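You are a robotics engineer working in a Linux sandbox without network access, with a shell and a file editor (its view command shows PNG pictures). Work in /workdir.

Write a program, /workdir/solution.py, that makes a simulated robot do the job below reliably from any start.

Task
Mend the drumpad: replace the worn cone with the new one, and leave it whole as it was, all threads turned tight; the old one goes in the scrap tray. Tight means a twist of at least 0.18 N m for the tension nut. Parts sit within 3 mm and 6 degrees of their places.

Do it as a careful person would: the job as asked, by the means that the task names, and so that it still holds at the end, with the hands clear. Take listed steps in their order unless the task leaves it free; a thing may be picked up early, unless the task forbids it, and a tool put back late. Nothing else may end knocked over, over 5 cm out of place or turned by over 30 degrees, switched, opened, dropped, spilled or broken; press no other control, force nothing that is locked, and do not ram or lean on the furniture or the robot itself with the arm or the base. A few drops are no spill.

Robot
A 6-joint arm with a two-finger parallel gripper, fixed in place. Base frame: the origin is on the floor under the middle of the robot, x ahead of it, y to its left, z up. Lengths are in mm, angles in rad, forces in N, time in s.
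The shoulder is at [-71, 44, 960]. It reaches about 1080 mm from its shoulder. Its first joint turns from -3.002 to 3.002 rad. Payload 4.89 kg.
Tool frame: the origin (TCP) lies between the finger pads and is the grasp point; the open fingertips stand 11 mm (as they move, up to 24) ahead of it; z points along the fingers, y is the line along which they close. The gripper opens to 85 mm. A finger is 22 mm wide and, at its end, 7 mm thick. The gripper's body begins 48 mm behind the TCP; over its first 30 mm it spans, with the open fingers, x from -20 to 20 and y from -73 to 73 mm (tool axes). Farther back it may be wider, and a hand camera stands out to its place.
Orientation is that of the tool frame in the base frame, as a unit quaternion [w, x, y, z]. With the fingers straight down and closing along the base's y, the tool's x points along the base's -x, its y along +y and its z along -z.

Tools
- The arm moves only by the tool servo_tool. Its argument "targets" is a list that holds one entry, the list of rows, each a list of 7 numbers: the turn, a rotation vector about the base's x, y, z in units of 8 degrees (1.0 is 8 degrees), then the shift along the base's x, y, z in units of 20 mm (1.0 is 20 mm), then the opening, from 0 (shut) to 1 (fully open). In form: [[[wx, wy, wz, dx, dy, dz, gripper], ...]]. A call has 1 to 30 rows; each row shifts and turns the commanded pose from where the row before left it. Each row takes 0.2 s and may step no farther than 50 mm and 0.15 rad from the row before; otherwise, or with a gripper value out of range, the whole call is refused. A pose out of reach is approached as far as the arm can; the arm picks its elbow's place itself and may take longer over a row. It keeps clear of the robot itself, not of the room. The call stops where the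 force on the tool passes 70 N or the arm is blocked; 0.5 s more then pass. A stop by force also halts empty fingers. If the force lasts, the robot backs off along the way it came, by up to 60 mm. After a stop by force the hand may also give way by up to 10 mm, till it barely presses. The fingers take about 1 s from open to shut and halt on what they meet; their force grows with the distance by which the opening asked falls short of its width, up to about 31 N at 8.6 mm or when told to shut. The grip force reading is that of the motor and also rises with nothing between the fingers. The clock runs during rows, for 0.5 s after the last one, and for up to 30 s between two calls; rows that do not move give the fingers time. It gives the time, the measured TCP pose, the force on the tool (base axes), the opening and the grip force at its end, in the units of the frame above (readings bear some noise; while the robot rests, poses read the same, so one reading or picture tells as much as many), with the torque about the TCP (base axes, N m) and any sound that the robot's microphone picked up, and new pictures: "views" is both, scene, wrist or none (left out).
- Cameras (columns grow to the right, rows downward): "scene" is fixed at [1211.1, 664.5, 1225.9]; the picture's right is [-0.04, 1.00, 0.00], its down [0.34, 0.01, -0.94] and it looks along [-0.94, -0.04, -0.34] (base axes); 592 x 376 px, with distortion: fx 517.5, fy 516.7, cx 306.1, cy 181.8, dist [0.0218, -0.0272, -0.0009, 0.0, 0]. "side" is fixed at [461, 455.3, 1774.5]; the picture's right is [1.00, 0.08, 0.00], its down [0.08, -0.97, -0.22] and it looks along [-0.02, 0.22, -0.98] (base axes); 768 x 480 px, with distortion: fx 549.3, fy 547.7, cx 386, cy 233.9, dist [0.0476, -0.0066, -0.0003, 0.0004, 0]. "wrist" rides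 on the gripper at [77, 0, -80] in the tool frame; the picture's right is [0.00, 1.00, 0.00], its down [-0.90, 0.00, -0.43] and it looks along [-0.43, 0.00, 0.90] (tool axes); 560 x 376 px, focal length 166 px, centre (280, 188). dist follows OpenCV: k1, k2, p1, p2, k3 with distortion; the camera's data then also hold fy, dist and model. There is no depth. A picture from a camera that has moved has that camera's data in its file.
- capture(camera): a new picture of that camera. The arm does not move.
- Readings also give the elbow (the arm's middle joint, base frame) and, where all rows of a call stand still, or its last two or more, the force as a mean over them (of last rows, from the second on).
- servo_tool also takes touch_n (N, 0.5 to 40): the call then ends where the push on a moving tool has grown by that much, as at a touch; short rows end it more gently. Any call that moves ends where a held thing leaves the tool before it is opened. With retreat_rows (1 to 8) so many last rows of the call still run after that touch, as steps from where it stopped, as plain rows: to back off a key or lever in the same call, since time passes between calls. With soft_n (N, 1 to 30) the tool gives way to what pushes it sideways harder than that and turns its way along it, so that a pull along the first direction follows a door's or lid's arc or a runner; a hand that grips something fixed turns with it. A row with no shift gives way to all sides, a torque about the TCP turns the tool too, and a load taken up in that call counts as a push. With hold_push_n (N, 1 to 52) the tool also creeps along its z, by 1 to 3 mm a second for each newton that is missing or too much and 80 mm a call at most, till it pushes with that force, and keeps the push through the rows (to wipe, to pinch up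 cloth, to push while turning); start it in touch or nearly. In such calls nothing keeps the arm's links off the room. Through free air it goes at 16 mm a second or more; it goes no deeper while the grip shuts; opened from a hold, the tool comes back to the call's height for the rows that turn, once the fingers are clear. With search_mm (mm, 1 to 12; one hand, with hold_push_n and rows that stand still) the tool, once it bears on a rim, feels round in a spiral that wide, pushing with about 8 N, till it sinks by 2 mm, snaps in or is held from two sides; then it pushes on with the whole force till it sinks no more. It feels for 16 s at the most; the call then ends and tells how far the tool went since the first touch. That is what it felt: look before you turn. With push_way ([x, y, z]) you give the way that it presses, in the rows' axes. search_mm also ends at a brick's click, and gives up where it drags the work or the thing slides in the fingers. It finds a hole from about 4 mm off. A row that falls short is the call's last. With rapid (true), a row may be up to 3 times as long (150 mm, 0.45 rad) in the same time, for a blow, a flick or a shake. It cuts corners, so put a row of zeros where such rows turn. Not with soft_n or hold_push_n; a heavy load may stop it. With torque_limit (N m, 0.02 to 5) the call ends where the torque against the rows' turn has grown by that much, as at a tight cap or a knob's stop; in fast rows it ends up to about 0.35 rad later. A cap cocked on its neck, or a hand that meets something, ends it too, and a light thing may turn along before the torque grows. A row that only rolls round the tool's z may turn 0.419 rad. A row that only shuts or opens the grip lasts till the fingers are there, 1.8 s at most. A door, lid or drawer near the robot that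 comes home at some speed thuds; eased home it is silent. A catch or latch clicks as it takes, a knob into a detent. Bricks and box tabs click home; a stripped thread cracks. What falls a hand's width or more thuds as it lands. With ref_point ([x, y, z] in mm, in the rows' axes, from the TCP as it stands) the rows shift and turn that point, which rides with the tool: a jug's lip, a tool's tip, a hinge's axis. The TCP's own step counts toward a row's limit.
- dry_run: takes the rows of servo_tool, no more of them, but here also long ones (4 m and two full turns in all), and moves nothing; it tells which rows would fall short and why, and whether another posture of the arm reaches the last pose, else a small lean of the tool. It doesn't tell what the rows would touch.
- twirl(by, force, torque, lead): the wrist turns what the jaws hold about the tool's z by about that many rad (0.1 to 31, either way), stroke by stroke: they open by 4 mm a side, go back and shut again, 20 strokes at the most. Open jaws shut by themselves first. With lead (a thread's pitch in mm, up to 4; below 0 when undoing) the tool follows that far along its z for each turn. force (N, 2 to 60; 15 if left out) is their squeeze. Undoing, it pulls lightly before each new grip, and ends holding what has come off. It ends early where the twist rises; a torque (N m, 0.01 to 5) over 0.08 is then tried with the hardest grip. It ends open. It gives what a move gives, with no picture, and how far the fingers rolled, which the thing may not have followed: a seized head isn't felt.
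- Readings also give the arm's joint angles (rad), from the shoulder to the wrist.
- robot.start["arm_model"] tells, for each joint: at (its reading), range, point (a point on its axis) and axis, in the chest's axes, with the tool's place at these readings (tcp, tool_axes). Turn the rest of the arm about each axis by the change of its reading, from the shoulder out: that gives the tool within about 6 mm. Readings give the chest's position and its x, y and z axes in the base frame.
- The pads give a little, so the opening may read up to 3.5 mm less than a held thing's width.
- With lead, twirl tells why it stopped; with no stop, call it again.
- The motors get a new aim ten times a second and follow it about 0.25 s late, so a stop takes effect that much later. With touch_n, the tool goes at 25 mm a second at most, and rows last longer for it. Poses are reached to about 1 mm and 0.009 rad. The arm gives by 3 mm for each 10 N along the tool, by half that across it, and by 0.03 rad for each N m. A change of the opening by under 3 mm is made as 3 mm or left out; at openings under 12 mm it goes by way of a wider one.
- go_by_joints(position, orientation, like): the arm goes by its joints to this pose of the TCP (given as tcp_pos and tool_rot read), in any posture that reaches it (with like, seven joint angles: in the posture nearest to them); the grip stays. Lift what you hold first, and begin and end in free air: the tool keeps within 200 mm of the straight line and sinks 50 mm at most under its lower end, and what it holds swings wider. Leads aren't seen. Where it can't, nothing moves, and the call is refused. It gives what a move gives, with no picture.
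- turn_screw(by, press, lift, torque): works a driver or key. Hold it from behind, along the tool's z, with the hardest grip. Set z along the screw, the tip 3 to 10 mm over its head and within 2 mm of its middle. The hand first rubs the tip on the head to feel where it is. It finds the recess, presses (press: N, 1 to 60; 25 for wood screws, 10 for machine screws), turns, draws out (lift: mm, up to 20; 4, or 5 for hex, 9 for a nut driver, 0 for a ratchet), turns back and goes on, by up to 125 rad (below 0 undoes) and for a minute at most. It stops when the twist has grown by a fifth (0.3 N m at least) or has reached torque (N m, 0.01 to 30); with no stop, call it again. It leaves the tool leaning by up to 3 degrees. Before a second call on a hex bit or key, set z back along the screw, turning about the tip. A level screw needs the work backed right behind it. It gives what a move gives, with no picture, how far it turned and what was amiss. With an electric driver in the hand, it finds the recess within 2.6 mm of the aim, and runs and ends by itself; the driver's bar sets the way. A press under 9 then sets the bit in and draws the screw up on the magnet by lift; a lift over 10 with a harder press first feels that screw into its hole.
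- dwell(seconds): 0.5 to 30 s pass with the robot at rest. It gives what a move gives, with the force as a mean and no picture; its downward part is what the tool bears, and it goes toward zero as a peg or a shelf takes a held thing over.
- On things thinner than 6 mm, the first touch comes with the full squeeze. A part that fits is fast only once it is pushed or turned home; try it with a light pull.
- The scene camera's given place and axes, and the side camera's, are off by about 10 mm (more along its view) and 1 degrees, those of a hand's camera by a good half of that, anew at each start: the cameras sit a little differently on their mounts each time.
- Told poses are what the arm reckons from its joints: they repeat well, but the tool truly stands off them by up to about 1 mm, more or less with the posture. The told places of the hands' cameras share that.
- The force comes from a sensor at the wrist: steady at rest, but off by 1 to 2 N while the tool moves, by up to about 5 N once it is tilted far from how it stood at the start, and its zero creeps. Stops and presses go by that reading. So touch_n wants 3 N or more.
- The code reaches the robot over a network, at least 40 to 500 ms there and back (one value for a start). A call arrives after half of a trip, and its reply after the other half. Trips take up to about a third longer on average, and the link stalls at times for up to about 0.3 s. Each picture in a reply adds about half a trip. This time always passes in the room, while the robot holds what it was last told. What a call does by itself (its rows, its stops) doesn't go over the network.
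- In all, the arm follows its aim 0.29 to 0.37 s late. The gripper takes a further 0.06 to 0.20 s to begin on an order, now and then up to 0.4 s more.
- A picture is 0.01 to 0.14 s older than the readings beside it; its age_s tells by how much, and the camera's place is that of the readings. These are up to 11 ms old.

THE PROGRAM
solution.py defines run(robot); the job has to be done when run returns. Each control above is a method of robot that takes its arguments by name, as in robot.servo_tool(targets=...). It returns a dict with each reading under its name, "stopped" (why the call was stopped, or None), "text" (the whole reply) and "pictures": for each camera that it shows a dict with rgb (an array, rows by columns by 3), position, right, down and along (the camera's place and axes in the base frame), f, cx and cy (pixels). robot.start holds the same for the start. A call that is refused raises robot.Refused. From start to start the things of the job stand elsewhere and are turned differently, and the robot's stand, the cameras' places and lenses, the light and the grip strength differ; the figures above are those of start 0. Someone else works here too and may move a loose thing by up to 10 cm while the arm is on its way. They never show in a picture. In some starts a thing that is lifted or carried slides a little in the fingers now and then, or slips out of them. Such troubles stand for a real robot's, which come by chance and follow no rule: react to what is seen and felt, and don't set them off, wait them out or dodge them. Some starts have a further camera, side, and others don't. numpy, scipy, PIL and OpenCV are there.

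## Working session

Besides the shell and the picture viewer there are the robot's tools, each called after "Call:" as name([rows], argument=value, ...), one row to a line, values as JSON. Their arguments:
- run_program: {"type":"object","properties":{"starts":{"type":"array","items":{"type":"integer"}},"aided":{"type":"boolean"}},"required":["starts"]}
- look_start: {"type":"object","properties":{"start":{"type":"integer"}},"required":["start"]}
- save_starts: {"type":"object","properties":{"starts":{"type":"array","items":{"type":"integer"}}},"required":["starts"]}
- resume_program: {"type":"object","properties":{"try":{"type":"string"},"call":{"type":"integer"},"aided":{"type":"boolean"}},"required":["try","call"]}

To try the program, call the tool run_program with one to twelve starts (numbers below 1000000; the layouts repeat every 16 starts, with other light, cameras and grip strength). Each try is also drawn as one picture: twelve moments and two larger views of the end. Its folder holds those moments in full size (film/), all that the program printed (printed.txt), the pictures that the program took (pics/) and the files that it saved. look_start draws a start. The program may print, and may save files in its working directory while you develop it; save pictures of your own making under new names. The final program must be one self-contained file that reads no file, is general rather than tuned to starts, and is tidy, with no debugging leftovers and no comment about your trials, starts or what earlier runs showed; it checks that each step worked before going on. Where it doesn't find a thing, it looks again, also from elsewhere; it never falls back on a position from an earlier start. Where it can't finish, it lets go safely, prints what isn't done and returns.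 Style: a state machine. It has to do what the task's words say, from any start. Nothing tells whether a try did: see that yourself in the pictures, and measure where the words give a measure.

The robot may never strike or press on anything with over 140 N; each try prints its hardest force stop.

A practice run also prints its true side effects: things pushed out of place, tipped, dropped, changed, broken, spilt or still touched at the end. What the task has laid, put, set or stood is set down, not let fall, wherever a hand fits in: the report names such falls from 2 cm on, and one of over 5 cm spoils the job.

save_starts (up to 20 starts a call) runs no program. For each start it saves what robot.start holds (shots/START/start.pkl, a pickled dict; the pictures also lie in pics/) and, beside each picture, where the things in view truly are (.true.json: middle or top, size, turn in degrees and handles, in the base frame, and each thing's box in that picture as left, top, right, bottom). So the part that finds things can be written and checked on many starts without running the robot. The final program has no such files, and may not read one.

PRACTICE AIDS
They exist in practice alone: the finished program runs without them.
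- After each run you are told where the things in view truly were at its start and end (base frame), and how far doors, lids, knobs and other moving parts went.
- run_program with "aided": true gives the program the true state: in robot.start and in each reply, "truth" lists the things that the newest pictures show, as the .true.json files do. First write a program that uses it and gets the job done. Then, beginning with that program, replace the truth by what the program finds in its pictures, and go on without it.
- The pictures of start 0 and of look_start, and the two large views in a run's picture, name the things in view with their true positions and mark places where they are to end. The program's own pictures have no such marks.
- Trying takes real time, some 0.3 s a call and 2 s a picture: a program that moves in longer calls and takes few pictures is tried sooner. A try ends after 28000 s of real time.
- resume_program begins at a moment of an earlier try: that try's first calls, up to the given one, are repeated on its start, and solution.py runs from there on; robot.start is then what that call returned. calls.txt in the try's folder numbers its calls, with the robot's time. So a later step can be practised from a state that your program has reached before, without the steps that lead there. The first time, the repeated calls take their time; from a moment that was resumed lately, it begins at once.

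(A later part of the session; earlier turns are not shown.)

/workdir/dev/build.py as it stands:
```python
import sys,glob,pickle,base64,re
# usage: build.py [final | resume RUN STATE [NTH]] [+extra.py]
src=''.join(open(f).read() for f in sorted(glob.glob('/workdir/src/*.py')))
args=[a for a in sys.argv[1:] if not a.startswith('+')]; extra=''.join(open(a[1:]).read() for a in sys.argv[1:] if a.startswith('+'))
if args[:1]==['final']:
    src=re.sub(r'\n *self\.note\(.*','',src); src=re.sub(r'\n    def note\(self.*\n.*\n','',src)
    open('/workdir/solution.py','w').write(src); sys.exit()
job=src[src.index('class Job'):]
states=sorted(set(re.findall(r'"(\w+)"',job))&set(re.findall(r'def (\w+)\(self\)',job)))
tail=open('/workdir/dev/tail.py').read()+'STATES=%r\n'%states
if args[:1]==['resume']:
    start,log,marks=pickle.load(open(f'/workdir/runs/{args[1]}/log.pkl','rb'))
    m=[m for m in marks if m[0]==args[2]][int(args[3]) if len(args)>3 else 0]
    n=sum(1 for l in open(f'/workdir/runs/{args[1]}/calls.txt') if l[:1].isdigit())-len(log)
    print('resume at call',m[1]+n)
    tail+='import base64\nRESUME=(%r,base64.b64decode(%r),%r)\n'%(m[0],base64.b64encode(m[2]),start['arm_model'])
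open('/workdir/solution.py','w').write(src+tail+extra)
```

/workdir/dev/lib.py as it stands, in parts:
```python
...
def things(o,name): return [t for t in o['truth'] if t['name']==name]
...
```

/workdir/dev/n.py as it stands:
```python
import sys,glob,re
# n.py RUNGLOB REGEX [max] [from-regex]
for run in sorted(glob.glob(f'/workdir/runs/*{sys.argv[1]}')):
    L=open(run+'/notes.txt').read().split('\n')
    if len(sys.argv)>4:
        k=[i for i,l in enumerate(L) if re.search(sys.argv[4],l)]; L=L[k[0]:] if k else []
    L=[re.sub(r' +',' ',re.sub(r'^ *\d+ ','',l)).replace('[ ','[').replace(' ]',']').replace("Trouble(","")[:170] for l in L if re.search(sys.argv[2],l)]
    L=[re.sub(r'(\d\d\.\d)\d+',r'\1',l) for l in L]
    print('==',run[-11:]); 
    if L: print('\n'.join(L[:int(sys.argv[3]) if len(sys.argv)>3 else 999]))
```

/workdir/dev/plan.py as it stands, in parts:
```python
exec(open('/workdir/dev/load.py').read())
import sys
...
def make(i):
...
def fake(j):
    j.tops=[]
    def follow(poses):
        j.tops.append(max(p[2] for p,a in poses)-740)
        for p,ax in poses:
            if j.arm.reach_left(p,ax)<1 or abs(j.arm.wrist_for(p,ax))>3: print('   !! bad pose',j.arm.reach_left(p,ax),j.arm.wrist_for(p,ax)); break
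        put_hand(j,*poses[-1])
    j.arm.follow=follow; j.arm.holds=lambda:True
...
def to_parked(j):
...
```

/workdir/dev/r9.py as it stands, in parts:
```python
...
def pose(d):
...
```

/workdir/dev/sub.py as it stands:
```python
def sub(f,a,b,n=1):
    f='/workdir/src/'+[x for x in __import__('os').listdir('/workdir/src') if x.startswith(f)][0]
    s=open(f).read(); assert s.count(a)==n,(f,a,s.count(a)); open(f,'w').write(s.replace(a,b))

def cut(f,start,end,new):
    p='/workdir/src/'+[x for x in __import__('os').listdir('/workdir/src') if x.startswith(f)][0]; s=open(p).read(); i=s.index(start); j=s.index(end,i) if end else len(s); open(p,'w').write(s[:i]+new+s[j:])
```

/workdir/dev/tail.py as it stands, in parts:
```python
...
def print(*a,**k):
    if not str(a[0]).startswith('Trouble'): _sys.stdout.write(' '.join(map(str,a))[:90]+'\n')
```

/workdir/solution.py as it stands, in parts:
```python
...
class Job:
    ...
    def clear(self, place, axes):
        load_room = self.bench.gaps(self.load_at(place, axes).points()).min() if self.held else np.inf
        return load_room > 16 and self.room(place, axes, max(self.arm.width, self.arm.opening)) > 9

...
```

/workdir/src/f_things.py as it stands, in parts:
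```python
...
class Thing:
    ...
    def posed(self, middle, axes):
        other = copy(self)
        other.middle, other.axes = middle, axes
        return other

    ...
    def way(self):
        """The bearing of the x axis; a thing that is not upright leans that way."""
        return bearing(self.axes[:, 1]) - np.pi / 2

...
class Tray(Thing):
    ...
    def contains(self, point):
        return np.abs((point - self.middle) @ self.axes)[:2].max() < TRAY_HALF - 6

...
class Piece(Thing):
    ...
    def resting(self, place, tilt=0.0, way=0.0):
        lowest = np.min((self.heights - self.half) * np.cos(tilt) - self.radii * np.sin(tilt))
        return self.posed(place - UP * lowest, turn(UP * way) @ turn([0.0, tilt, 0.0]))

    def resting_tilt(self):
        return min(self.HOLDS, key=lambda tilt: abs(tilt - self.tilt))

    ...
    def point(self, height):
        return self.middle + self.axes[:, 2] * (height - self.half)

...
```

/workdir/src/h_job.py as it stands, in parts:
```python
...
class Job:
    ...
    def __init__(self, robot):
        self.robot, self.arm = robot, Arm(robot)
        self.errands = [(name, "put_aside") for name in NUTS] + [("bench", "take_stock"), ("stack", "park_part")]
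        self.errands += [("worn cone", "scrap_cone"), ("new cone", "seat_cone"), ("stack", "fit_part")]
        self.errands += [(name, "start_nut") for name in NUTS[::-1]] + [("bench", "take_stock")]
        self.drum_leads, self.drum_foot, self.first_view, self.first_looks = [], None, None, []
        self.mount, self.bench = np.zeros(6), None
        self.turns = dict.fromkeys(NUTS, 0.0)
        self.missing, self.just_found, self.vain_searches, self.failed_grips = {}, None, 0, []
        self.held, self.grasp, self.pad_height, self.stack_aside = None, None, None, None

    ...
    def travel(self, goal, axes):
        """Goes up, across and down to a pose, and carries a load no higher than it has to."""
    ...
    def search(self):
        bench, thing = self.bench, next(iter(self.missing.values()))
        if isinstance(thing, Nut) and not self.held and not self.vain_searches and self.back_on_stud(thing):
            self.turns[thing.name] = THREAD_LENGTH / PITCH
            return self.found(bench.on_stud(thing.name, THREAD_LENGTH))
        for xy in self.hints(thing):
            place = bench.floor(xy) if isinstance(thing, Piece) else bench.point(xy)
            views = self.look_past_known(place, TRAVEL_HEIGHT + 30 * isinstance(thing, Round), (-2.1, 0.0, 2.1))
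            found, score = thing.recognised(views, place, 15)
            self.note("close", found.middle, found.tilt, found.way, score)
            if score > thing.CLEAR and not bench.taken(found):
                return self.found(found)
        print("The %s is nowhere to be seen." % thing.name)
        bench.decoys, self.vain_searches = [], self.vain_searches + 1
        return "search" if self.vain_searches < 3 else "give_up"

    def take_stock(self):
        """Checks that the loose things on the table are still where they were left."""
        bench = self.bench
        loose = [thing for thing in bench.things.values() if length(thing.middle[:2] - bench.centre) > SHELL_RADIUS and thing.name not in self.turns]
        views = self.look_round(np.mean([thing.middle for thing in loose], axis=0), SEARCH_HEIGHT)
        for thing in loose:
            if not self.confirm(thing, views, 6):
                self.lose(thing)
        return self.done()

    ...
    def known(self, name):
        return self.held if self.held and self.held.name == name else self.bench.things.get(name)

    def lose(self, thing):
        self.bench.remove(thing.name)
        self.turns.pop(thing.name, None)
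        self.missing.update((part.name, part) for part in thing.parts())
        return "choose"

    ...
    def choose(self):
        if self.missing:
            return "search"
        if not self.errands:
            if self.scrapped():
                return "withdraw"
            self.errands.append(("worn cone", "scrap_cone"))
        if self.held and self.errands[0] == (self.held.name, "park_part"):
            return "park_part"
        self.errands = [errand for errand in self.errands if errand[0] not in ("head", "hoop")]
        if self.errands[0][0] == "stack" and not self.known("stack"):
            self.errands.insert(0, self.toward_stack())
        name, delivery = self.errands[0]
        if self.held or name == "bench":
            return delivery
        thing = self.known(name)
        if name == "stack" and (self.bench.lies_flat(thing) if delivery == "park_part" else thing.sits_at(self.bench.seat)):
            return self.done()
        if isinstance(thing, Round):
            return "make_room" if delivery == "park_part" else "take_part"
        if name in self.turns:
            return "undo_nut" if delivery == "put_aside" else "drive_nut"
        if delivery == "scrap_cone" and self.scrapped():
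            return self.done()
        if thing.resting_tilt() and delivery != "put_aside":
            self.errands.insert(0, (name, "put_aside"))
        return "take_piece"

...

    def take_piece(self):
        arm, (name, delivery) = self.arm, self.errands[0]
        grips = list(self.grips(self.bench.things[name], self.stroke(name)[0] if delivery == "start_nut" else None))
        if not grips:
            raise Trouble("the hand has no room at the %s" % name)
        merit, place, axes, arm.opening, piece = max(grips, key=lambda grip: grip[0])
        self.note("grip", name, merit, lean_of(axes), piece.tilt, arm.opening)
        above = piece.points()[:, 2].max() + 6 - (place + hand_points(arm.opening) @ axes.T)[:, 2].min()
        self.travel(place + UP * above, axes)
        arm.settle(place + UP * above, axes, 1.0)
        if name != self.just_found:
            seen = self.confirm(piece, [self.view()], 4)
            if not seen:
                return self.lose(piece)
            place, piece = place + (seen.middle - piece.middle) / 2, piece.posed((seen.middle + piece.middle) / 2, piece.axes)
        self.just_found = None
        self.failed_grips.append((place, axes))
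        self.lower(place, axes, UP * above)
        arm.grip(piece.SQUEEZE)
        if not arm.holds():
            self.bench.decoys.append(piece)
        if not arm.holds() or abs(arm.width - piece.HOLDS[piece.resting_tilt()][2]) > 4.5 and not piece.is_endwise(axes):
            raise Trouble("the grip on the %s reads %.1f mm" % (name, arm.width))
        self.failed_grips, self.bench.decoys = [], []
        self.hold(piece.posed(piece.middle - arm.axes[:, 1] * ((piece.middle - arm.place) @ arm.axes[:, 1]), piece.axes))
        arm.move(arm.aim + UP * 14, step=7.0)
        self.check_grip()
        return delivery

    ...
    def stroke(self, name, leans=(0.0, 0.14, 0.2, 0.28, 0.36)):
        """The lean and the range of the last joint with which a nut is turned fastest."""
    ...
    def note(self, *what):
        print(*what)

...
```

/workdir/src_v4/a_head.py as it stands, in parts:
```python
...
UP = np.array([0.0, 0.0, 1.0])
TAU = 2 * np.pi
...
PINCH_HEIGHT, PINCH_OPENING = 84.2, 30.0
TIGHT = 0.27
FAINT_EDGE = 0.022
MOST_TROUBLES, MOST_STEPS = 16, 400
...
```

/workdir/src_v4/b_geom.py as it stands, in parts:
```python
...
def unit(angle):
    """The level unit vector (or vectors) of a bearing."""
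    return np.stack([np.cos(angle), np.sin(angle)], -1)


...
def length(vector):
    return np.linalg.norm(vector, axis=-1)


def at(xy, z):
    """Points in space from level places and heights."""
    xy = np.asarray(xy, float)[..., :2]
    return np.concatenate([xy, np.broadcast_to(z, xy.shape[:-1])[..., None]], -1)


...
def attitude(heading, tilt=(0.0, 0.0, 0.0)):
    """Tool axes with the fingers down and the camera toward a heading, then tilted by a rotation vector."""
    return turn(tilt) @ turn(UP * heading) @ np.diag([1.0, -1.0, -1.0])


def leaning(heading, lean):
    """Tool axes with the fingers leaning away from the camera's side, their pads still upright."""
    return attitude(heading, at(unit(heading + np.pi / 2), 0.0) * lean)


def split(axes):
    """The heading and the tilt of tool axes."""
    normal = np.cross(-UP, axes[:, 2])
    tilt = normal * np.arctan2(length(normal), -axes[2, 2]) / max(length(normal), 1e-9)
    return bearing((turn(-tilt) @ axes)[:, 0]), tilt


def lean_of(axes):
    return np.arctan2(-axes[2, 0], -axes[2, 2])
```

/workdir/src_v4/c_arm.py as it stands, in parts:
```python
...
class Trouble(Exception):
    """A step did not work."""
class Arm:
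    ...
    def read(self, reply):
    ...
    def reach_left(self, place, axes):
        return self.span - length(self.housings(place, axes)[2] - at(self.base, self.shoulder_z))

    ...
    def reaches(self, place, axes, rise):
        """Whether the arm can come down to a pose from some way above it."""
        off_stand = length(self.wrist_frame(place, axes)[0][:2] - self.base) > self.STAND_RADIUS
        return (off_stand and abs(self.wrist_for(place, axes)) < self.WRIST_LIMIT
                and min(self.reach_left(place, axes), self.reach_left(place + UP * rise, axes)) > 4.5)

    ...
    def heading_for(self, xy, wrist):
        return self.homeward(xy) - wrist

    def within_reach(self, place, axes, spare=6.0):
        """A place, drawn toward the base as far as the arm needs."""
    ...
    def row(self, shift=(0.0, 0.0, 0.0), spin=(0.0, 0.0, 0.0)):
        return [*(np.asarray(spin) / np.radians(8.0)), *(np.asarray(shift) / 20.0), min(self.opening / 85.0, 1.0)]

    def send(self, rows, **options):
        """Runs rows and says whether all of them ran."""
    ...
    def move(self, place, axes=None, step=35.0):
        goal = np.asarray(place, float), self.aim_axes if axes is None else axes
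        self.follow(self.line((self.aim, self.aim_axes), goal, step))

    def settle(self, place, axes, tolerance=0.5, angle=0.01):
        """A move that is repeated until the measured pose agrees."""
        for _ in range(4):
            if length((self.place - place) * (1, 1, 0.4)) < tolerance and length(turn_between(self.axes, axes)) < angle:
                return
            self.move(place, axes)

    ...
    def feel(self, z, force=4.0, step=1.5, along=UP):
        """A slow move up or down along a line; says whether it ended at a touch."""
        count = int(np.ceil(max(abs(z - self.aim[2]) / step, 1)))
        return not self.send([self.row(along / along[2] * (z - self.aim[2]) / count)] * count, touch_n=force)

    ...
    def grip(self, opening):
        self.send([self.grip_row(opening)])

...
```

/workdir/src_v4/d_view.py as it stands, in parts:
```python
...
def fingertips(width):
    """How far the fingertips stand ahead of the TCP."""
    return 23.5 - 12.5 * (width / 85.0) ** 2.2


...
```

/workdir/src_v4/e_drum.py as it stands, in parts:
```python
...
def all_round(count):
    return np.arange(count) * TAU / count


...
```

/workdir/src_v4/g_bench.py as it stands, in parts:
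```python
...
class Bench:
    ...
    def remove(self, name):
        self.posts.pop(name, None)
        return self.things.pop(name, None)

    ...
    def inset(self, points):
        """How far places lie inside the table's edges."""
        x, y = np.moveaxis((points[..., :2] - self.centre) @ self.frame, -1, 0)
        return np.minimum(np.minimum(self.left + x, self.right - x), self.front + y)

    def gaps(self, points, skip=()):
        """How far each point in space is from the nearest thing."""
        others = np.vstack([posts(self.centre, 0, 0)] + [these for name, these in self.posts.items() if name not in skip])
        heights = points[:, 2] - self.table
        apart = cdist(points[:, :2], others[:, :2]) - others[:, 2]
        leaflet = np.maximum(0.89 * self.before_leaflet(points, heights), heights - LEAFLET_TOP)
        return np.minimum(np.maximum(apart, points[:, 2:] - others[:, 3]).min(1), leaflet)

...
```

```bash
cd /workdir && rm -rf src_v5 && cp -r src src_v5 && cat > dev/edit12.py <<'EOF'
import sys; sys.path.insert(0,'/workdir/dev')
from sub import *
sub('h','''    def take_piece(self):
        arm, (name, delivery) = self.arm, self.errands[0]
        grips = list(self.grips(self.bench.things[name], self.stroke(name)[0] if delivery == "start_nut" else None))
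        if not grips:
''','''    def way_out(self, piece):
        """The pose in which the shut fingertips bear on a piece and the shift that draws it into the open, or None."""
        arm, bench, points = self.arm, self.bench, piece.points()
        crest = at(piece.point(piece.HOLDS[piece.resting_tilt()][0]), points[:, 2].max())

        def gap(points):
            return bench.gaps(points.reshape(-1, 3), (piece.name, "shunned")).min()

        def openness(shift):
            end = piece.middle + shift
            return min(gap(end), 70) + min(bench.inset(end), 70) + min(arm.reach_left(end, attitude(0.0)), 50)

        shifts = [shift for shift in at([far * way for far in (20, 45) for way in unit(all_round(16))], 0.0)
                  if gap(np.linspace(points, points + shift, 6)) > min(gap(points), 2) - 2 and openness(shift) > openness(0.0) + 5]
        for shift in sorted(shifts, key=openness, reverse=True):
            ways = []
            for heading, lean in product(arm.heading_for(crest, np.arange(-10, 11) * 0.27), (0.0, 0.3, -0.3, 0.6, -0.6, -0.9)):
                axes = leaning(heading, lean)
                place = crest - axes @ (11 * np.sign(lean), 0.0, fingertips(0))
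                if arm.reaches(place, axes, 30) and arm.reaches(place + shift, axes, 30):
                    room = min(self.room(place + shift * part, axes, 0.0, (piece.name,)) for part in (0.0, 0.5, 1.0))
                    ways += [(min(room, 10) - 12 * abs(lean), place, axes)] * int(room > 1)
            if ways:
                return *max(ways, key=lambda way: way[0])[1:], shift
        return None

    def drag_piece(self):
        arm, piece = self.arm, self.bench.things[self.errands[0][0]]
        place, axes, shift = self.way_out(piece)
        print("The %s is hard to get at and is drawn into the open." % piece.name)
        self.note("drag", piece.middle, piece.way, shift, lean_of(axes))
        self.failed_grips, arm.opening = [], 0.0
        self.travel(place + UP * 24, axes)
        arm.settle(place + UP * 12, axes, 1.0)
        if not arm.feel(place[2] - 10, 3.5, 1.2):
            raise Trouble("the fingers don't feel the %s" % piece.name)
        self.note("touched", arm.place - place)
        arm.send([arm.row()] * 3 + [arm.row(shift / 15)] * 15, hold_push_n=5, push_way=(-UP).tolist())
        self.note("dragged", arm.place - place, arm.stopped, arm.reply["wrist_force"])
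        arm.aim = arm.place.copy()
        arm.move(arm.within_reach(arm.aim + UP * 35, arm.aim_axes, 2.0))
        return self.lose(piece.posed(piece.middle + shift / 2, piece.axes))

    def take_piece(self):
        arm, (name, delivery) = self.arm, self.errands[0]
        piece = self.bench.things[name]
        grips = list(self.grips(piece, self.stroke(name)[0] if delivery == "start_nut" else None))
        tries = sum(length(place - piece.middle) < 45 for place, _ in self.failed_grips)
        if (tries > 1 or all(grip[0] < POOR_GRIP for grip in grips)) and self.way_out(piece):
            return "drag_piece"
        if not grips:
''')
sub('h','''        self.travel(place + UP * above, axes)
        arm.settle(place + UP * above, axes, 1.0)
        if name != self.just_found:''','''        self.failed_grips.append((place, axes))
        self.travel(place + UP * above, axes)
        arm.settle(place + UP * above, axes, 1.0)
        if name != self.just_found:''')
sub('h','''        self.just_found = None
        self.failed_grips.append((place, axes))
''','''        self.just_found = None
''')
sub('a','''TIGHT = 0.27
''','''TIGHT, POOR_GRIP = 0.27, -25.0
''')
sub('h','''        bench.decoys, self.vain_searches = [], self.vain_searches + 1
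        return "search" if self.vain_searches < 3 else "give_up"
''','''        bench.decoys, self.vain_searches = [], self.vain_searches + 1
        if self.vain_searches < 3:
            return "search"
        return "put_off_nut" if isinstance(thing, Nut) and thing.name not in self.put_off else "give_up"

    def put_off_nut(self):
        """Leaves a nut that isn't found to the end, when there is less on the table to hide it."""
        name = next(iter(self.missing))
        self.put_off[name], self.vain_searches = self.missing.pop(name), 0
        self.errands = [errand for errand in self.errands if errand[0] != name] + [(name, "start_nut")]
        return "choose"
''')
sub('h','''        thing = self.known(name)
        if name == "stack" and''','''        thing = self.known(name)
        if not thing:
            return self.lose(self.put_off[name])
        if name == "stack" and''')
sub('h','''        self.missing, self.just_found, self.vain_searches, self.failed_grips = {}, None, 0, []''',
'''        self.missing, self.put_off, self.just_found, self.vain_searches, self.failed_grips = {}, {}, None, 0, []''')
EOF
python dev/edit12.py && cat > dev/plan4.py <<'EOF'
exec(open('/workdir/dev/plan.py').read().split("if __name__")[0])
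from multiprocessing import Pool
def one(i):
    j=make(i); b=j.bench; fake(j); rng=np.random.default_rng(i)
    if i%2: to_parked(j)
    n=b.remove('first nut'); c=[0,0,0,0]; bad=[]; T=0
    while sum(c)<30:
        xy=b.centre+rng.uniform(90,170)*unit(rng.uniform(0,TAU)); pc=n.resting(b.point(xy),1.33,rng.uniform(0,TAU))
        if b.gaps(pc.points()).min()<0 or b.inset(xy)<10 or b.things['tray'].contains(pc.middle): continue
        g=list(j.grips(pc))
        if any(x[0]>POOR_GRIP for x in g): c[0]+=1; continue
        t=time.time(); w=j.way_out(pc); T=max(T,time.time()-t)
        if w: c[1]+=1
        elif g: c[2]+=1
        else: c[3]+=1; bad.append(str(i)+str(np.round((xy-b.centre)@b.frame)))
    return c,bad,T
if __name__=='__main__':
    with Pool(2) as P: o=P.map(one,range(16))
    print(np.sum([c for c,b,T in o],0), max(T for c,b,T in o), *[x for c,b,T in o for x in b][:24])
EOF
time python dev/plan4.py
```

```text
[303 140  16  21] 2.150038719177246 0[-34. 109.] 0[115.  18.] 1[-69. -82.] 1[106.  -8.] 4[123. -43.] 6[114.  -6.] 8[ 75. -88.] 10[163.  21.] 10[140.  -9.] 10[162. -10.] 10[157.  11.] 10[ 57. 108.] 12[143.  -9.] 12[102.  43.] 12[92. 65.] 12[-76. -79.] 12[106.  17.] 12[64. 90.] 13[-113.  -96.] 14[94. 43.] 14[100.  35.]
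real	0m32.858s
user	1m2.921s
sys	0m0.304s
```

```bash
cd /workdir && cat > /tmp/e.py <<'EOF'
import sys; sys.path.insert(0,'/workdir/dev')
from sub import *
cut('h','    def way_out(self','    def drag_piece','''    def way_out(self, piece):
        """The pose in which the shut fingertips bear on a piece and the shift that draws it into the open, or None."""
        arm, bench, points = self.arm, self.bench, piece.points()
        crest = at(piece.point(piece.HOLDS[piece.resting_tilt()][0]), points[:, 2].max())

        def gap(points):
            return bench.gaps(points.reshape(-1, 3), (piece.name, "shunned")).min()

        def openness(shift):
            end = piece.middle + shift
            return min(gap(end), 70) + min(bench.inset(end), 70) + min(arm.reach_left(end, attitude(0.0)), 50)

        def room(place, axes):
            return self.room(place, axes, 0.0, (piece.name,)) if arm.reaches(place, axes, 30) else -np.inf

        shifts = [shift for shift in at([far * way for far in (20, 45) for way in unit(all_round(16))], 0.0)
                  if gap(np.linspace(points, points + shift, 6)) > min(gap(points), 2) - 2 and openness(shift) > openness(0.0) + 3]
        poses = []
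        for heading, lean in product(arm.heading_for(crest, np.arange(-14, 15) * 0.2), np.arange(-6, 5) * 0.15):
            axes = leaning(heading, lean)
            for edge in (11 * np.sign(lean),) if lean else (0, -9, 9):
                place = crest - axes @ (edge, 0.0, fingertips(0))
                if (free := room(place, axes)) > 0:
                    poses.append((12 * abs(lean) + 0.3 * abs(edge) - min(free, 10), place, axes))
        for shift, (_, place, axes) in product(sorted(shifts, key=openness, reverse=True), sorted(poses, key=lambda pose: pose[0])[:60]):
            if room(place + shift, axes) > 0 and room(place + shift / 2, axes) > 0:
                return place, axes, shift
        return None

''')
EOF
python /tmp/e.py; time python dev/plan4.py
```

```text
[303 161   9   7] 0.3704657554626465 1[-69. -82.] 1[106.  -8.] 12[143.  -9.] 12[102.  43.] 12[-76. -79.] 12[106.  17.] 12[64. 90.]
real	0m30.542s
user	0m56.155s
sys	0m1.721s
```

```bash
cd /workdir && cat > dev/x_drop2.py <<'EOF'

def HOOK(job):
    global POOR_GRIP
    POOR_GRIP=-15.
    rng=np.random.default_rng(int(abs(job.arm.place.sum())*100)+11)
    arm=job.arm; left={"second nut":5,"new cone":3}
    job.errands=[("second nut","put_aside"),("new cone","put_aside")]
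    def truth(name):
        for n,k,o in job.robot.log[::-1]:
            if n=='capture': return [(t['centre'],t['tilt'],t['yaw']) for t in o['truth'] if t['name']==name and (t['centre'][2]<836 or name!='tension nut')]
    f0=job.found
    def found(t):
        u=truth(t.name if 'nut' not in t.name else 'tension nut') or [None]
        if u[0] is not None: u=sorted(u,key=lambda x:length(np.array(x[0])-t.middle))
        job.note('   TRUTH',str(u[0]),(t.middle[:2]-job.bench.centre)@job.bench.frame); return f0(t)
    job.found=found
    p0=job.put_aside
    def put_aside():
        b=job.bench
        if not left.get(job.held.name): return p0()
        left[job.held.name]-=1
        for k in range(3000):
            xy=b.centre+(rng.uniform(98,125)+10*(job.held.name=='new cone'))*unit(rng.uniform(0,TAU))
            ax=leaning(arm.heading_for(xy,rng.uniform(-2.6,2.6)),lean_of(arm.axes)-(rng.uniform(0.3,0.6) if job.held.tilt<0.3 and lean_of(arm.axes)>-0.2 else 0))
            p=b.point(xy,rng.uniform(60,115))-ax@job.grasp[0]
            if b.inset(xy)>70 and arm.reaches(p,ax,60) and job.clear(p,ax) and (job.held.name!='new cone' or b.gaps(b.point(xy)[None])[0]>19): break
        job.travel(p,ax)
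        job.note('DROP',job.held.name,(xy-b.centre)@b.frame,p[2]-b.table); arm.grip(56.)
        return "recover"
    job.put_aside=put_aside
    c0=job.choose
    def choose():
        if not job.errands and not job.missing: return "withdraw"
        return c0()
    job.choose=choose
EOF
python dev/build.py +dev/x_drop2.py && python -c "import ast;ast.parse(open('solution.py').read())" && echo ok
```

```text
ok
```

Call:
run_program(starts=[157,158,159,161,164,165], aided=true)

```text
start 157: the program ran to its end; ended at 2091 s after 955 calls; force stops 0; side effects: pad nut2 on the floor; picture: runs/024_start157/film.png
truly, at the start (base frame, mm): new cone middle [428.0, 538.0, 758.0], turned 43.0 degrees; mesh head middle [400.0, 682.0, 800.0], turned 45.0 degrees; drum hoop middle [392.0, 690.0, 806.0], turned 45.0 degrees; tension nut middle [330.0, 752.0, 817.0], turned 45.0 degrees; tension nut middle [374.0, 585.0, 817.0], turned 45.0 degrees; tension nut middle [497.0, 708.0, 817.0], turned 45.0 degrees; scrap tray top [267.0, 567.0, 744.0], turned 63.0 degrees; leaflet middle [185.0, 784.0, 873.0], turned 45.0 degrees; scrap tray middle [267.0, 567.0, 755.0], turned 63.0 degrees
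truly, at the end (base frame, mm): new cone middle [550.0, 652.0, 758.0], turned -147.0 degrees; mesh head middle [400.0, 682.0, 800.0], turned 45.0 degrees; drum hoop middle [392.0, 690.0, 806.0], turned 45.0 degrees; tension nut middle [330.0, 752.0, 817.0], turned 45.0 degrees; tension nut middle [1088.0, 714.0, 11.0], turned -155.0 degrees; tension nut middle [497.0, 708.0, 817.0], turned 45.0 degrees; scrap tray top [267.0, 567.0, 744.0], turned 63.0 degrees; leaflet middle [185.0, 784.0, 873.0], turned 45.0 degrees; scrap tray middle [267.0, 567.0, 755.0], turned 63.0 degrees
The second nut is hard to get at and is drawn into the open.
The second nut is hard to get at and is drawn into the open.
The second nut is hard to get at and is drawn into the open.
The second nut is nowhere to be seen.
The second nut is nowhere to be seen.
The second nut is nowhere to be seen.
The second nut is nowhere to be seen.
The second nut is nowhere to be seen.
The second nut is nowhere to be seen.
Not done: second nut: start nut

start 158: the program ran to its end; ended at 1464 s after 567 calls; force stops 0; side effects: none; picture: runs/024_start158/film.png
truly, at the start (base frame, mm): new cone middle [319.0, -908.0, 758.0], turned 7.0 degrees; mesh head middle [349.0, -765.0, 800.0], turned -90.0 degrees; drum hoop middle [360.0, -765.0, 806.0], turned -90.0 degrees; tension nut middle [449.0, -765.0, 817.0], turned -90.0 degrees; tension nut middle [299.0, -678.0, 817.0], turned -90.0 degrees; tension nut middle [299.0, -852.0, 817.0], turned -90.0 degrees; scrap tray top [323.0, -595.0, 744.0], turned -104.0 degrees; scrap tray middle [323.0, -595.0, 755.0], turned -104.0 degrees
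truly, at the end (base frame, mm): new cone middle [319.0, -908.0, 758.0], turned 7.0 degrees; mesh head middle [349.0, -765.0, 800.0], turned -90.0 degrees; drum hoop middle [360.0, -765.0, 806.0], turned -90.0 degrees; tension nut middle [449.0, -765.0, 817.0], turned -90.0 degrees; tension nut middle [480.0, -766.0, 751.0], turned 116.0 degrees; tension nut middle [299.0, -852.0, 817.0], turned -90.0 degrees; scrap tray top [323.0, -595.0, 744.0], turned -104.0 degrees; leaflet middle [590.0, -710.0, 873.0], turned -86.0 degrees; scrap tray middle [323.0, -595.0, 755.0], turned -104.0 degrees
truly, parts that move: second window handle turns from 0 (shut) to 90 (open) degrees: 0 at the start, 0 to 0 on the way, 0 at the end
The second nut is nowhere to be seen.
Not done: second nut: put aside; new cone: put aside

start 159: the program ran to its end; ended at 738 s after 334 calls; force stops 0; side effects: none; picture: runs/024_start159/film.png
truly, at the start (base frame, mm): new cone middle [700.0, 441.0, 758.0], turned -36.0 degrees; mesh head middle [765.0, 349.0, 800.0], turned 0.0 degrees; drum hoop middle [765.0, 360.0, 806.0], turned 0.0 degrees; tension nut middle [765.0, 449.0, 817.0], turned 0.0 degrees; tension nut middle [679.0, 299.0, 817.0], turned 0.0 degrees; tension nut middle [852.0, 299.0, 817.0], turned 0.0 degrees; scrap tray top [630.0, 249.0, 744.0], turned -66.0 degrees; scrap tray middle [630.0, 249.0, 755.0], turned -66.0 degrees
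truly, at the end (base frame, mm): new cone middle [700.0, 441.0, 758.0], turned -36.0 degrees; mesh head middle [765.0, 349.0, 800.0], turned 0.0 degrees; drum hoop middle [765.0, 360.0, 806.0], turned 0.0 degrees; tension nut middle [765.0, 449.0, 817.0], turned 0.0 degrees; tension nut middle [707.0, 263.0, 751.0], turned 151.0 degrees; tension nut middle [852.0, 299.0, 817.0], turned 0.0 degrees; scrap tray top [628.0, 248.0, 744.0], turned -67.0 degrees; scrap tray middle [628.0, 248.0, 755.0], turned -67.0 degrees; leaflet middle [687.0, 619.0, 873.0], turned 2.0 degrees
Not done: second nut: put aside; new cone: put aside

start 161: the program ran to its end; ended at 1303 s after 655 calls; force stops 0; side effects: none; picture: runs/024_start161/film.png
truly, at the start (base frame, mm): new cone middle [805.0, 384.0, 758.0], turned 97.0 degrees; mesh head middle [865.0, 299.0, 800.0], turned 0.0 degrees; drum hoop middle [865.0, 310.0, 806.0], turned 0.0 degrees; tension nut middle [865.0, 399.0, 817.0], turned 0.0 degrees; tension nut middle [778.0, 249.0, 817.0], turned 0.0 degrees; tension nut middle [952.0, 249.0, 817.0], turned 0.0 degrees; scrap tray top [707.0, 295.0, 744.0], turned -95.0 degrees; scrap tray middle [707.0, 295.0, 755.0], turned -95.0 degrees
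truly, at the end (base frame, mm): new cone middle [818.0, 381.0, 758.0], turned 92.0 degrees; mesh head middle [865.0, 299.0, 800.0], turned 0.0 degrees; drum hoop middle [865.0, 310.0, 806.0], turned 0.0 degrees; tension nut middle [865.0, 399.0, 817.0], turned 0.0 degrees; tension nut middle [718.0, 452.0, 758.0], turned -135.0 degrees; tension nut middle [952.0, 249.0, 817.0], turned 0.0 degrees; scrap tray top [707.0, 295.0, 744.0], turned -95.0 degrees; scrap tray middle [707.0, 295.0, 755.0], turned -95.0 degrees; leaflet middle [905.0, 563.0, 873.0], turned 1.0 degrees
The second nut is nowhere to be seen.
The second nut is nowhere to be seen.
The second nut is nowhere to be seen.
Not done: new cone: put aside; second nut: start nut

start 164: the program ran to its end; ended at 978 s after 405 calls; force stops 0; side effects: none; picture: runs/024_start164/film.png
truly, at the start (base frame, mm): new cone middle [94.0, 673.0, 758.0], turned 68.0 degrees; mesh head middle [330.0, 752.0, 800.0], turned 45.0 degrees; drum hoop middle [322.0, 760.0, 806.0], turned 45.0 degrees; tension nut middle [259.0, 823.0, 817.0], turned 45.0 degrees; tension nut middle [304.0, 656.0, 817.0], turned 45.0 degrees; tension nut middle [426.0, 778.0, 817.0], turned 45.0 degrees; scrap tray top [231.0, 645.0, 744.0], turned 12.0 degrees; scrap tray middle [231.0, 645.0, 755.0], turned 12.0 degrees; leaflet middle [118.0, 922.0, 873.0], turned 44.0 degrees
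truly, at the end (base frame, mm): new cone middle [419.0, 863.0, 758.0], turned 28.0 degrees; mesh head middle [330.0, 752.0, 800.0], turned 45.0 degrees; drum hoop middle [322.0, 760.0, 806.0], turned 45.0 degrees; tension nut middle [259.0, 823.0, 817.0], turned 45.0 degrees; tension nut middle [358.0, 603.0, 757.0], turned 153.0 degrees; tension nut middle [426.0, 778.0, 817.0], turned 45.0 degrees; scrap tray top [225.0, 646.0, 744.0], turned 9.0 degrees; scrap tray middle [225.0, 646.0, 755.0], turned 9.0 degrees; leaflet middle [118.0, 922.0, 873.0], turned 44.0 degrees
The second nut is hard to get at and is drawn into the open.
The second nut is hard to get at and is drawn into the open.
The second nut is hard to get at and is drawn into the open.
The drumpad is mended.

start 165: the program ran to its end; ended at 770 s after 335 calls; force stops 0; side effects: none; picture: runs/024_start165/film.png
truly, at the start (base frame, mm): new cone middle [105.0, 609.0, 758.0], turned 37.0 degrees; mesh head middle [294.0, 717.0, 800.0], turned 45.0 degrees; drum hoop middle [286.0, 725.0, 806.0], turned 45.0 degrees; tension nut middle [223.0, 788.0, 817.0], turned 45.0 degrees; tension nut middle [268.0, 620.0, 817.0], turned 45.0 degrees; tension nut middle [391.0, 743.0, 817.0], turned 45.0 degrees; scrap tray top [224.0, 548.0, 744.0], turned 139.0 degrees; scrap tray middle [224.0, 548.0, 755.0], turned 139.0 degrees; leaflet middle [96.0, 892.0, 873.0], turned 49.0 degrees
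truly, at the end (base frame, mm): new cone middle [105.0, 609.0, 758.0], turned 37.0 degrees; mesh head middle [294.0, 717.0, 800.0], turned 45.0 degrees; drum hoop middle [286.0, 725.0, 806.0], turned 45.0 degrees; tension nut middle [223.0, 788.0, 817.0], turned 45.0 degrees; tension nut middle [262.0, 819.0, 751.0], turned -140.0 degrees; tension nut middle [391.0, 743.0, 817.0], turned 45.0 degrees; scrap tray top [224.0, 548.0, 744.0], turned 139.0 degrees; scrap tray middle [224.0, 548.0, 755.0], turned 139.0 degrees; leaflet middle [96.0, 892.0, 873.0], turned 49.0 degrees
truly, parts that move: second window handle turns from 0 (shut) to 90 (open) degrees: 0 at the start, 0 to 0 on the way, 0 at the end
Not done: second nut: put aside; new cone: put aside
```

```bash
cd /workdir && python dev/n.py '024_start*' 'DROP|!!|TRUTH|drag |dragged|touched' 34 DROP | cut -c1-125
```

```text
== 24_start157
#41 DROP second nut [49.3 -109.6] 113.6
#55 TRUTH ([517.0, 686.0, 751.0], 76, -108.0) [85.6 -80.1]
#61 DROP second nut [36.0 -113.0] 127.5
#160 TRUTH ([522.0, 699.0, 751.0], 76, 173.0) [98.9 -74.3]
#160 drag [522.0 699.1 750.8] -1.641 [41.5 -17.2 0.] -0.0
#163 touched [-0.223 0.209 -0.873]
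#164 dragged [41.3 -16.4 -21.1] None [0.4 -0.3 0.]
#175 TRUTH ([528.0, 696.0, 753.0], 90, -180.0) [101.3 -80.4]
#175 drag [528.1 696.5 752.6] -1.571 [41.5 -17.2 0.] -0.0
#179 touched [-0.747 1.025 -0.3]
#180 dragged [41.5 -15.9 -20.] None [0. 0. -0.2]
#191 TRUTH ([535.0, 699.0, 751.0], 76, 137.0) [107.6 -83.3]
#191 drag [534.5 698.9 750.8] -1.601 [45. 0. 0.] -0.0
#194 touched [0.261 -0.178 -1.073]
#195 dragged [44.9 -0.278 -9.373] None [0.3 0. 0.]
#206 TRUTH ([546.0, 701.0, 751.0], 77, 26.0) [117.8 -89.6]
#218 DROP second nut [-22.3 -121.8] 79.3
#543 DROP new cone [-49.0 -118.1] 86.0
#557 TRUTH ([436.0, 569.0, 758.0], 0, -70.0) [-54.3 -105.1]
#559 !! take_piece 'the fingers met something on their way down')
#572 TRUTH ([436.0, 569.0, 758.0], 0, -70.0) [-54.1 -105.3]
#586 DROP new cone [90.3 86.0] 113.2
#600 TRUTH ([402.0, 807.0, 758.0], 0, 172.0) [89.6 86.3]
#605 DROP new cone [40.1 -127.8] 97.6
#619 TRUTH ([526.0, 613.0, 758.0], 0, -159.0) [40.6 -137.8]
== 24_start158
#41 DROP second nut [86.2 86.0] 122.8
#204 TRUTH ([480.0, -766.0, 751.0], 76, 116.0) [0.551 130.7]
#211 !! take_piece 'the fingers met something on their way down')
#224 TRUTH ([480.0, -766.0, 751.0], 76, 116.0) [0.55 131.2]
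#232 !! take_piece 'the fingers met something on their way down')
#245 TRUTH ([480.0, -766.0, 751.0], 76, 116.0) [0.55 131.0]
#253 !! take_piece 'the fingers met something on their way down')
#266 TRUTH ([480.0, -766.0, 751.0], 76, 116.0) [0.55 131.2]
#277 !! take_piece 'the fingers met something on their way down')
#290 TRUTH ([480.0, -766.0, 751.0], 76, 116.0) [0.55 131.2]
#296 !! take_piece 'the fingers met something on their way down')
#309 TRUTH ([480.0, -766.0, 751.0], 76, 116.0) [0.55 131.0]
#320 !! take_piece 'the fingers met something on their way down')
#333 TRUTH ([480.0, -766.0, 751.0], 76, 116.0) [0.8 131.0]
#342 !! take_piece 'the fingers met something on their way down')
#355 TRUTH ([480.0, -766.0, 751.0], 76, 116.0) [0.55 131.2]
#364 !! take_piece 'the fingers met something on their way down')
#377 TRUTH ([480.0, -766.0, 751.0], 76, 116.0) [0.3 131.2]
#384 !! take_piece 'the fingers met something on their way down')
#397 TRUTH ([480.0, -766.0, 751.0], 76, 116.0) [0.3 131.2]
#407 !! take_piece 'the fingers met something on their way down')
#420 TRUTH ([480.0, -766.0, 751.0], 76, 116.0) [0.55 131.2]
#430 !! take_piece 'the fingers met something on their way down')
#443 TRUTH ([480.0, -766.0, 751.0], 76, 116.0) [0.55 131.0]
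#455 !! take_piece 'the fingers met something on their way down')
#468 TRUTH ([480.0, -766.0, 751.0], 76, 116.0) [0.3 131.2]
#477 !! take_piece 'the fingers met something on their way down')
#490 TRUTH ([480.0, -766.0, 751.0], 76, 116.0) [0.55 131.2]
#498 !! take_piece 'the fingers met something on their way down')
#511 TRUTH ([480.0, -766.0, 751.0], 76, 116.0) [0.55 131.2]
#519 !! take_piece 'the fingers met something on their way down')
#532 TRUTH ([480.0, -766.0, 751.0], 76, 116.0) [0.55 131.2]
#541 !! take_piece 'the fingers met something on their way down')
#554 TRUTH ([480.0, -766.0, 751.0], 76, 116.0) [0.8 131.2]
== 24_start159
#45 DROP second nut [-56.0 -111.2] 112.2
#59 TRUTH ([707.0, 263.0, 751.0], 77, 151.0) [-58.4 -85.9]
#59 !! take_piece 'the hand has no room at the second nut')
#72 TRUTH ([707.0, 263.0, 751.0], 77, 151.0) [-58.4 -85.7]
#76 !! take_piece 'the hand has no room at the second nut')
#89 TRUTH ([707.0, 263.0, 751.0], 77, 151.0) [-58.4 -86.2]
#93 !! take_piece 'the hand has no room at the second nut')
#106 TRUTH ([707.0, 263.0, 751.0], 77, 151.0) [-58.4 -85.9]
#110 !! take_piece 'the hand has no room at the second nut')
#123 TRUTH ([707.0, 263.0, 751.0], 77, 151.0) [-58.4 -86.2]
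#127 !! take_piece 'the hand has no room at the second nut')
#140 TRUTH ([707.0, 263.0, 751.0], 77, 151.0) [-58.4 -85.9]
#144 !! take_piece 'the hand has no room at the second nut')
#157 TRUTH ([707.0, 263.0, 751.0], 77, 151.0) [-58.4 -85.9]
#161 !! take_piece 'the hand has no room at the second nut')
#174 TRUTH ([707.0, 263.0, 751.0], 77, 151.0) [-58.7 -85.9]
#178 !! take_piece 'the hand has no room at the second nut')
#191 TRUTH ([707.0, 263.0, 751.0], 77, 151.0) [-58.4 -85.9]
#195 !! take_piece 'the hand has no room at the second nut')
#208 TRUTH ([707.0, 263.0, 751.0], 77, 151.0) [-58.4 -85.9]
#212 !! take_piece 'the hand has no room at the second nut')
#225 TRUTH ([707.0, 263.0, 751.0], 77, 151.0) [-58.4 -85.9]
#229 !! take_piece 'the hand has no room at the second nut')
#242 TRUTH ([707.0, 263.0, 751.0], 77, 151.0) [-58.4 -85.9]
#246 !! take_piece 'the hand has no room at the second nut')
#259 TRUTH ([707.0, 263.0, 751.0], 77, 151.0) [-58.7 -85.9]
#263 !! take_piece 'the hand has no room at the second nut')
#276 TRUTH ([707.0, 263.0, 751.0], 77, 151.0) [-58.4 -85.9]
#280 !! take_piece 'the hand has no room at the second nut')
#293 TRUTH ([707.0, 263.0, 751.0], 77, 151.0) [-58.4 -85.7]
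#297 !! take_piece 'the hand has no room at the second nut')
#310 TRUTH ([707.0, 263.0, 751.0], 77, 151.0) [-58.4 -85.7]
#314 !! take_piece 'the hand has no room at the second nut')
#327 TRUTH ([707.0, 263.0, 751.0], 77, 151.0) [-58.4 -85.9]
== 24_start161
#52 DROP second nut [-79.3 96.3] 132.1
#373 !! take_piece 'the fingers met something on their way down')
#386 TRUTH ([818.0, 381.0, 758.0], 0, 92.0) [-47.0 81.6]
#391 !! take_piece 'a move ended early: out of reach')
#404 TRUTH ([818.0, 381.0, 758.0], 0, 92.0) [-46.8 81.6]
#408 !! take_piece 'the hand has no room at the new cone')
#421 TRUTH ([818.0, 381.0, 758.0], 0, 92.0) [-46.8 81.6]
#425 !! take_piece 'the hand has no room at the new cone')
#438 TRUTH ([818.0, 381.0, 758.0], 0, 92.0) [-47.0 81.6]
#443 !! take_piece 'a move ended early: out of reach')
#456 TRUTH ([818.0, 381.0, 758.0], 0, 92.0) [-46.8 81.6]
#460 !! take_piece 'the hand has no room at the new cone')
#473 TRUTH ([818.0, 381.0, 758.0], 0, 92.0) [-47.0 81.4]
#478 !! take_piece 'a move ended early: out of reach')
#491 TRUTH ([818.0, 381.0, 758.0], 0, 92.0) [-47.0 81.6]
#496 !! take_piece 'a move ended early: out of reach')
#509 TRUTH ([818.0, 381.0, 758.0], 0, 92.0) [-46.8 81.4]
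#513 !! take_piece 'the hand has no room at the new cone')
#526 TRUTH ([818.0, 381.0, 758.0], 0, 92.0) [-46.8 81.4]
#530 !! take_piece 'the hand has no room at the new cone')
#543 TRUTH ([818.0, 381.0, 758.0], 0, 92.0) [-46.8 81.4]
#547 !! take_piece 'the hand has no room at the new cone')
#560 TRUTH ([818.0, 381.0, 758.0], 0, 92.0) [-47.0 81.6]
#565 !! take_piece 'a move ended early: out of reach')
#578 TRUTH ([818.0, 381.0, 758.0], 0, 92.0) [-46.8 81.4]
#582 !! take_piece 'the hand has no room at the new cone')
#595 TRUTH ([818.0, 381.0, 758.0], 0, 92.0) [-47.0 81.4]
#600 !! take_piece 'a move ended early: out of reach')
#613 TRUTH ([818.0, 381.0, 758.0], 0, 92.0) [-46.8 81.6]
#617 !! take_piece 'the hand has no room at the new cone')
#630 TRUTH ([818.0, 381.0, 758.0], 0, 92.0) [-46.8 81.9]
#635 !! take_piece 'a move ended early: out of reach')
#648 TRUTH ([818.0, 381.0, 758.0], 0, 92.0) [-46.8 81.4]
#652 !! take_piece 'the hand has no room at the new cone')
== 24_start164
#50 DROP second nut [58.2 -109.5] 94.5
#64 TRUTH ([445.0, 704.0, 751.0], 76, -127.0) [47.6 -115.4]
#64 drag [444.3 704.9 751.8] -1.349 [41.5 17.2 0.] -0.0
#68 touched [-0.013 -0.665 -0.773]
#69 dragged [41.4 16.2 -10.1] None [1. -0.7 0.7]
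#80 TRUTH ([455.0, 710.0, 751.0], 76, -150.0) [58.5 -118.9]
#91 DROP second nut [-109.4 20.2] 127.2
#105 TRUTH ([200.0, 785.0, 751.0], 77, 91.0) [-68.2 113.8]
#111 DROP second nut [-103.2 -11.7] 121.6
#133 TRUTH ([199.0, 669.0, 755.0], 76, 89.0) [-150.6 32.8]
#133 drag [199.3 669.6 755.8] -3.082 [31.8 -31.8 0.] -0.0
#137 touched [0.183 0.115 -1.173]
#138 dragged [31.7 -31.3 -2.773] None [-0.7 0.3 4.5]
#149 TRUTH ([234.0, 639.0, 757.0], 90, 95.0) [-147.2 -12.6]
#156 DROP second nut [-87.1 -88.3] 99.7
#218 TRUTH ([303.0, 616.0, 751.0], 77, 4.0) [-115.4 -78.0]
#218 drag [302.6 616.1 751.8] -1.279 [41.5 -17.2 0.] -0.0
#221 touched [0.248 -0.223 -1.173]
#222 dragged [41.8 -16.6 -11.3] None [-0.3 0. 0.6]
#233 TRUTH ([318.0, 629.0, 751.0], 76, -132.0) [-94.8 -79.4]
#241 !! take_piece 'the fingers met something on their way down')
#254 TRUTH ([318.0, 629.0, 751.0], 76, -132.0) [-94.8 -79.7]
#268 TRUTH None [-148.8 -1.829]
#276 DROP second nut [40.3 -115.3] 81.4
#290 TRUTH ([446.0, 670.0, 757.0], 180, 108.0) [24.4 -140.7]
#337 DROP new cone [76.9 -95.3] 110.5
#351 TRUTH ([464.0, 732.0, 758.0], 0, 24.0) [80.4 -109.0]
#357 DROP new cone [101.8 82.6] 100.5
#371 TRUTH ([337.0, 894.0, 758.0], 0, 173.0) [105.4 94.8]
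#376 DROP new cone [133.0 5.09] 81.3
#390 TRUTH ([408.0, 859.0, 758.0], 0, 39.0) [130.9 20.0]
== 24_start165
#46 DROP second nut [61.7 104.8] 98.9
#60 TRUTH ([262.0, 819.0, 751.0], 76, -140.0) [50.1 95.1]
#60 !! take_piece 'the hand has no room at the second nut')
#73 TRUTH ([262.0, 819.0, 751.0], 76, -140.0) [50.1 95.1]
#77 !! take_piece 'the hand has no room at the second nut')
#90 TRUTH ([262.0, 819.0, 751.0], 76, -140.0) [49.9 95.3]
#94 !! take_piece 'the hand has no room at the second nut')
#107 TRUTH ([262.0, 819.0, 751.0], 76, -140.0) [49.9 95.3]
#111 !! take_piece 'the hand has no room at the second nut')
#124 TRUTH ([262.0, 819.0, 751.0], 76, -140.0) [50.1 95.1]
#128 !! take_piece 'the hand has no room at the second nut')
#141 TRUTH ([262.0, 819.0, 751.0], 76, -140.0) [50.1 95.4]
#145 !! take_piece 'the hand has no room at the second nut')
#158 TRUTH ([262.0, 819.0, 751.0], 76, -140.0) [50.1 95.4]
#162 !! take_piece 'the hand has no room at the second nut')
#175 TRUTH ([262.0, 819.0, 751.0], 76, -140.0) [49.9 95.3]
#179 !! take_piece 'the hand has no room at the second nut')
#192 TRUTH ([262.0, 819.0, 751.0], 76, -140.0) [49.9 95.3]
#196 !! take_piece 'the hand has no room at the second nut')
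#209 TRUTH ([262.0, 819.0, 751.0], 76, -140.0) [49.7 95.4]
#213 !! take_piece 'the hand has no room at the second nut')
#226 TRUTH ([262.0, 819.0, 751.0], 76, -140.0) [49.9 95.3]
#230 !! take_piece 'the hand has no room at the second nut')
#243 TRUTH ([262.0, 819.0, 751.0], 76, -140.0) [49.9 95.3]
#247 !! take_piece 'the hand has no room at the second nut')
#260 TRUTH ([262.0, 819.0, 751.0], 76, -140.0) [49.9 95.3]
#264 !! take_piece 'the hand has no room at the second nut')
#277 TRUTH ([262.0, 819.0, 751.0], 76, -140.0) [50.3 95.3]
#281 !! take_piece 'the hand has no room at the second nut')
#294 TRUTH ([262.0, 819.0, 751.0], 76, -140.0) [49.9 95.3]
#298 !! take_piece 'the hand has no room at the second nut')
#311 TRUTH ([262.0, 819.0, 751.0], 76, -140.0) [50.1 95.4]
#315 !! take_piece 'the hand has no room at the second nut')
#328 TRUTH ([262.0, 819.0, 751.0], 76, -140.0) [50.1 94.7]
```

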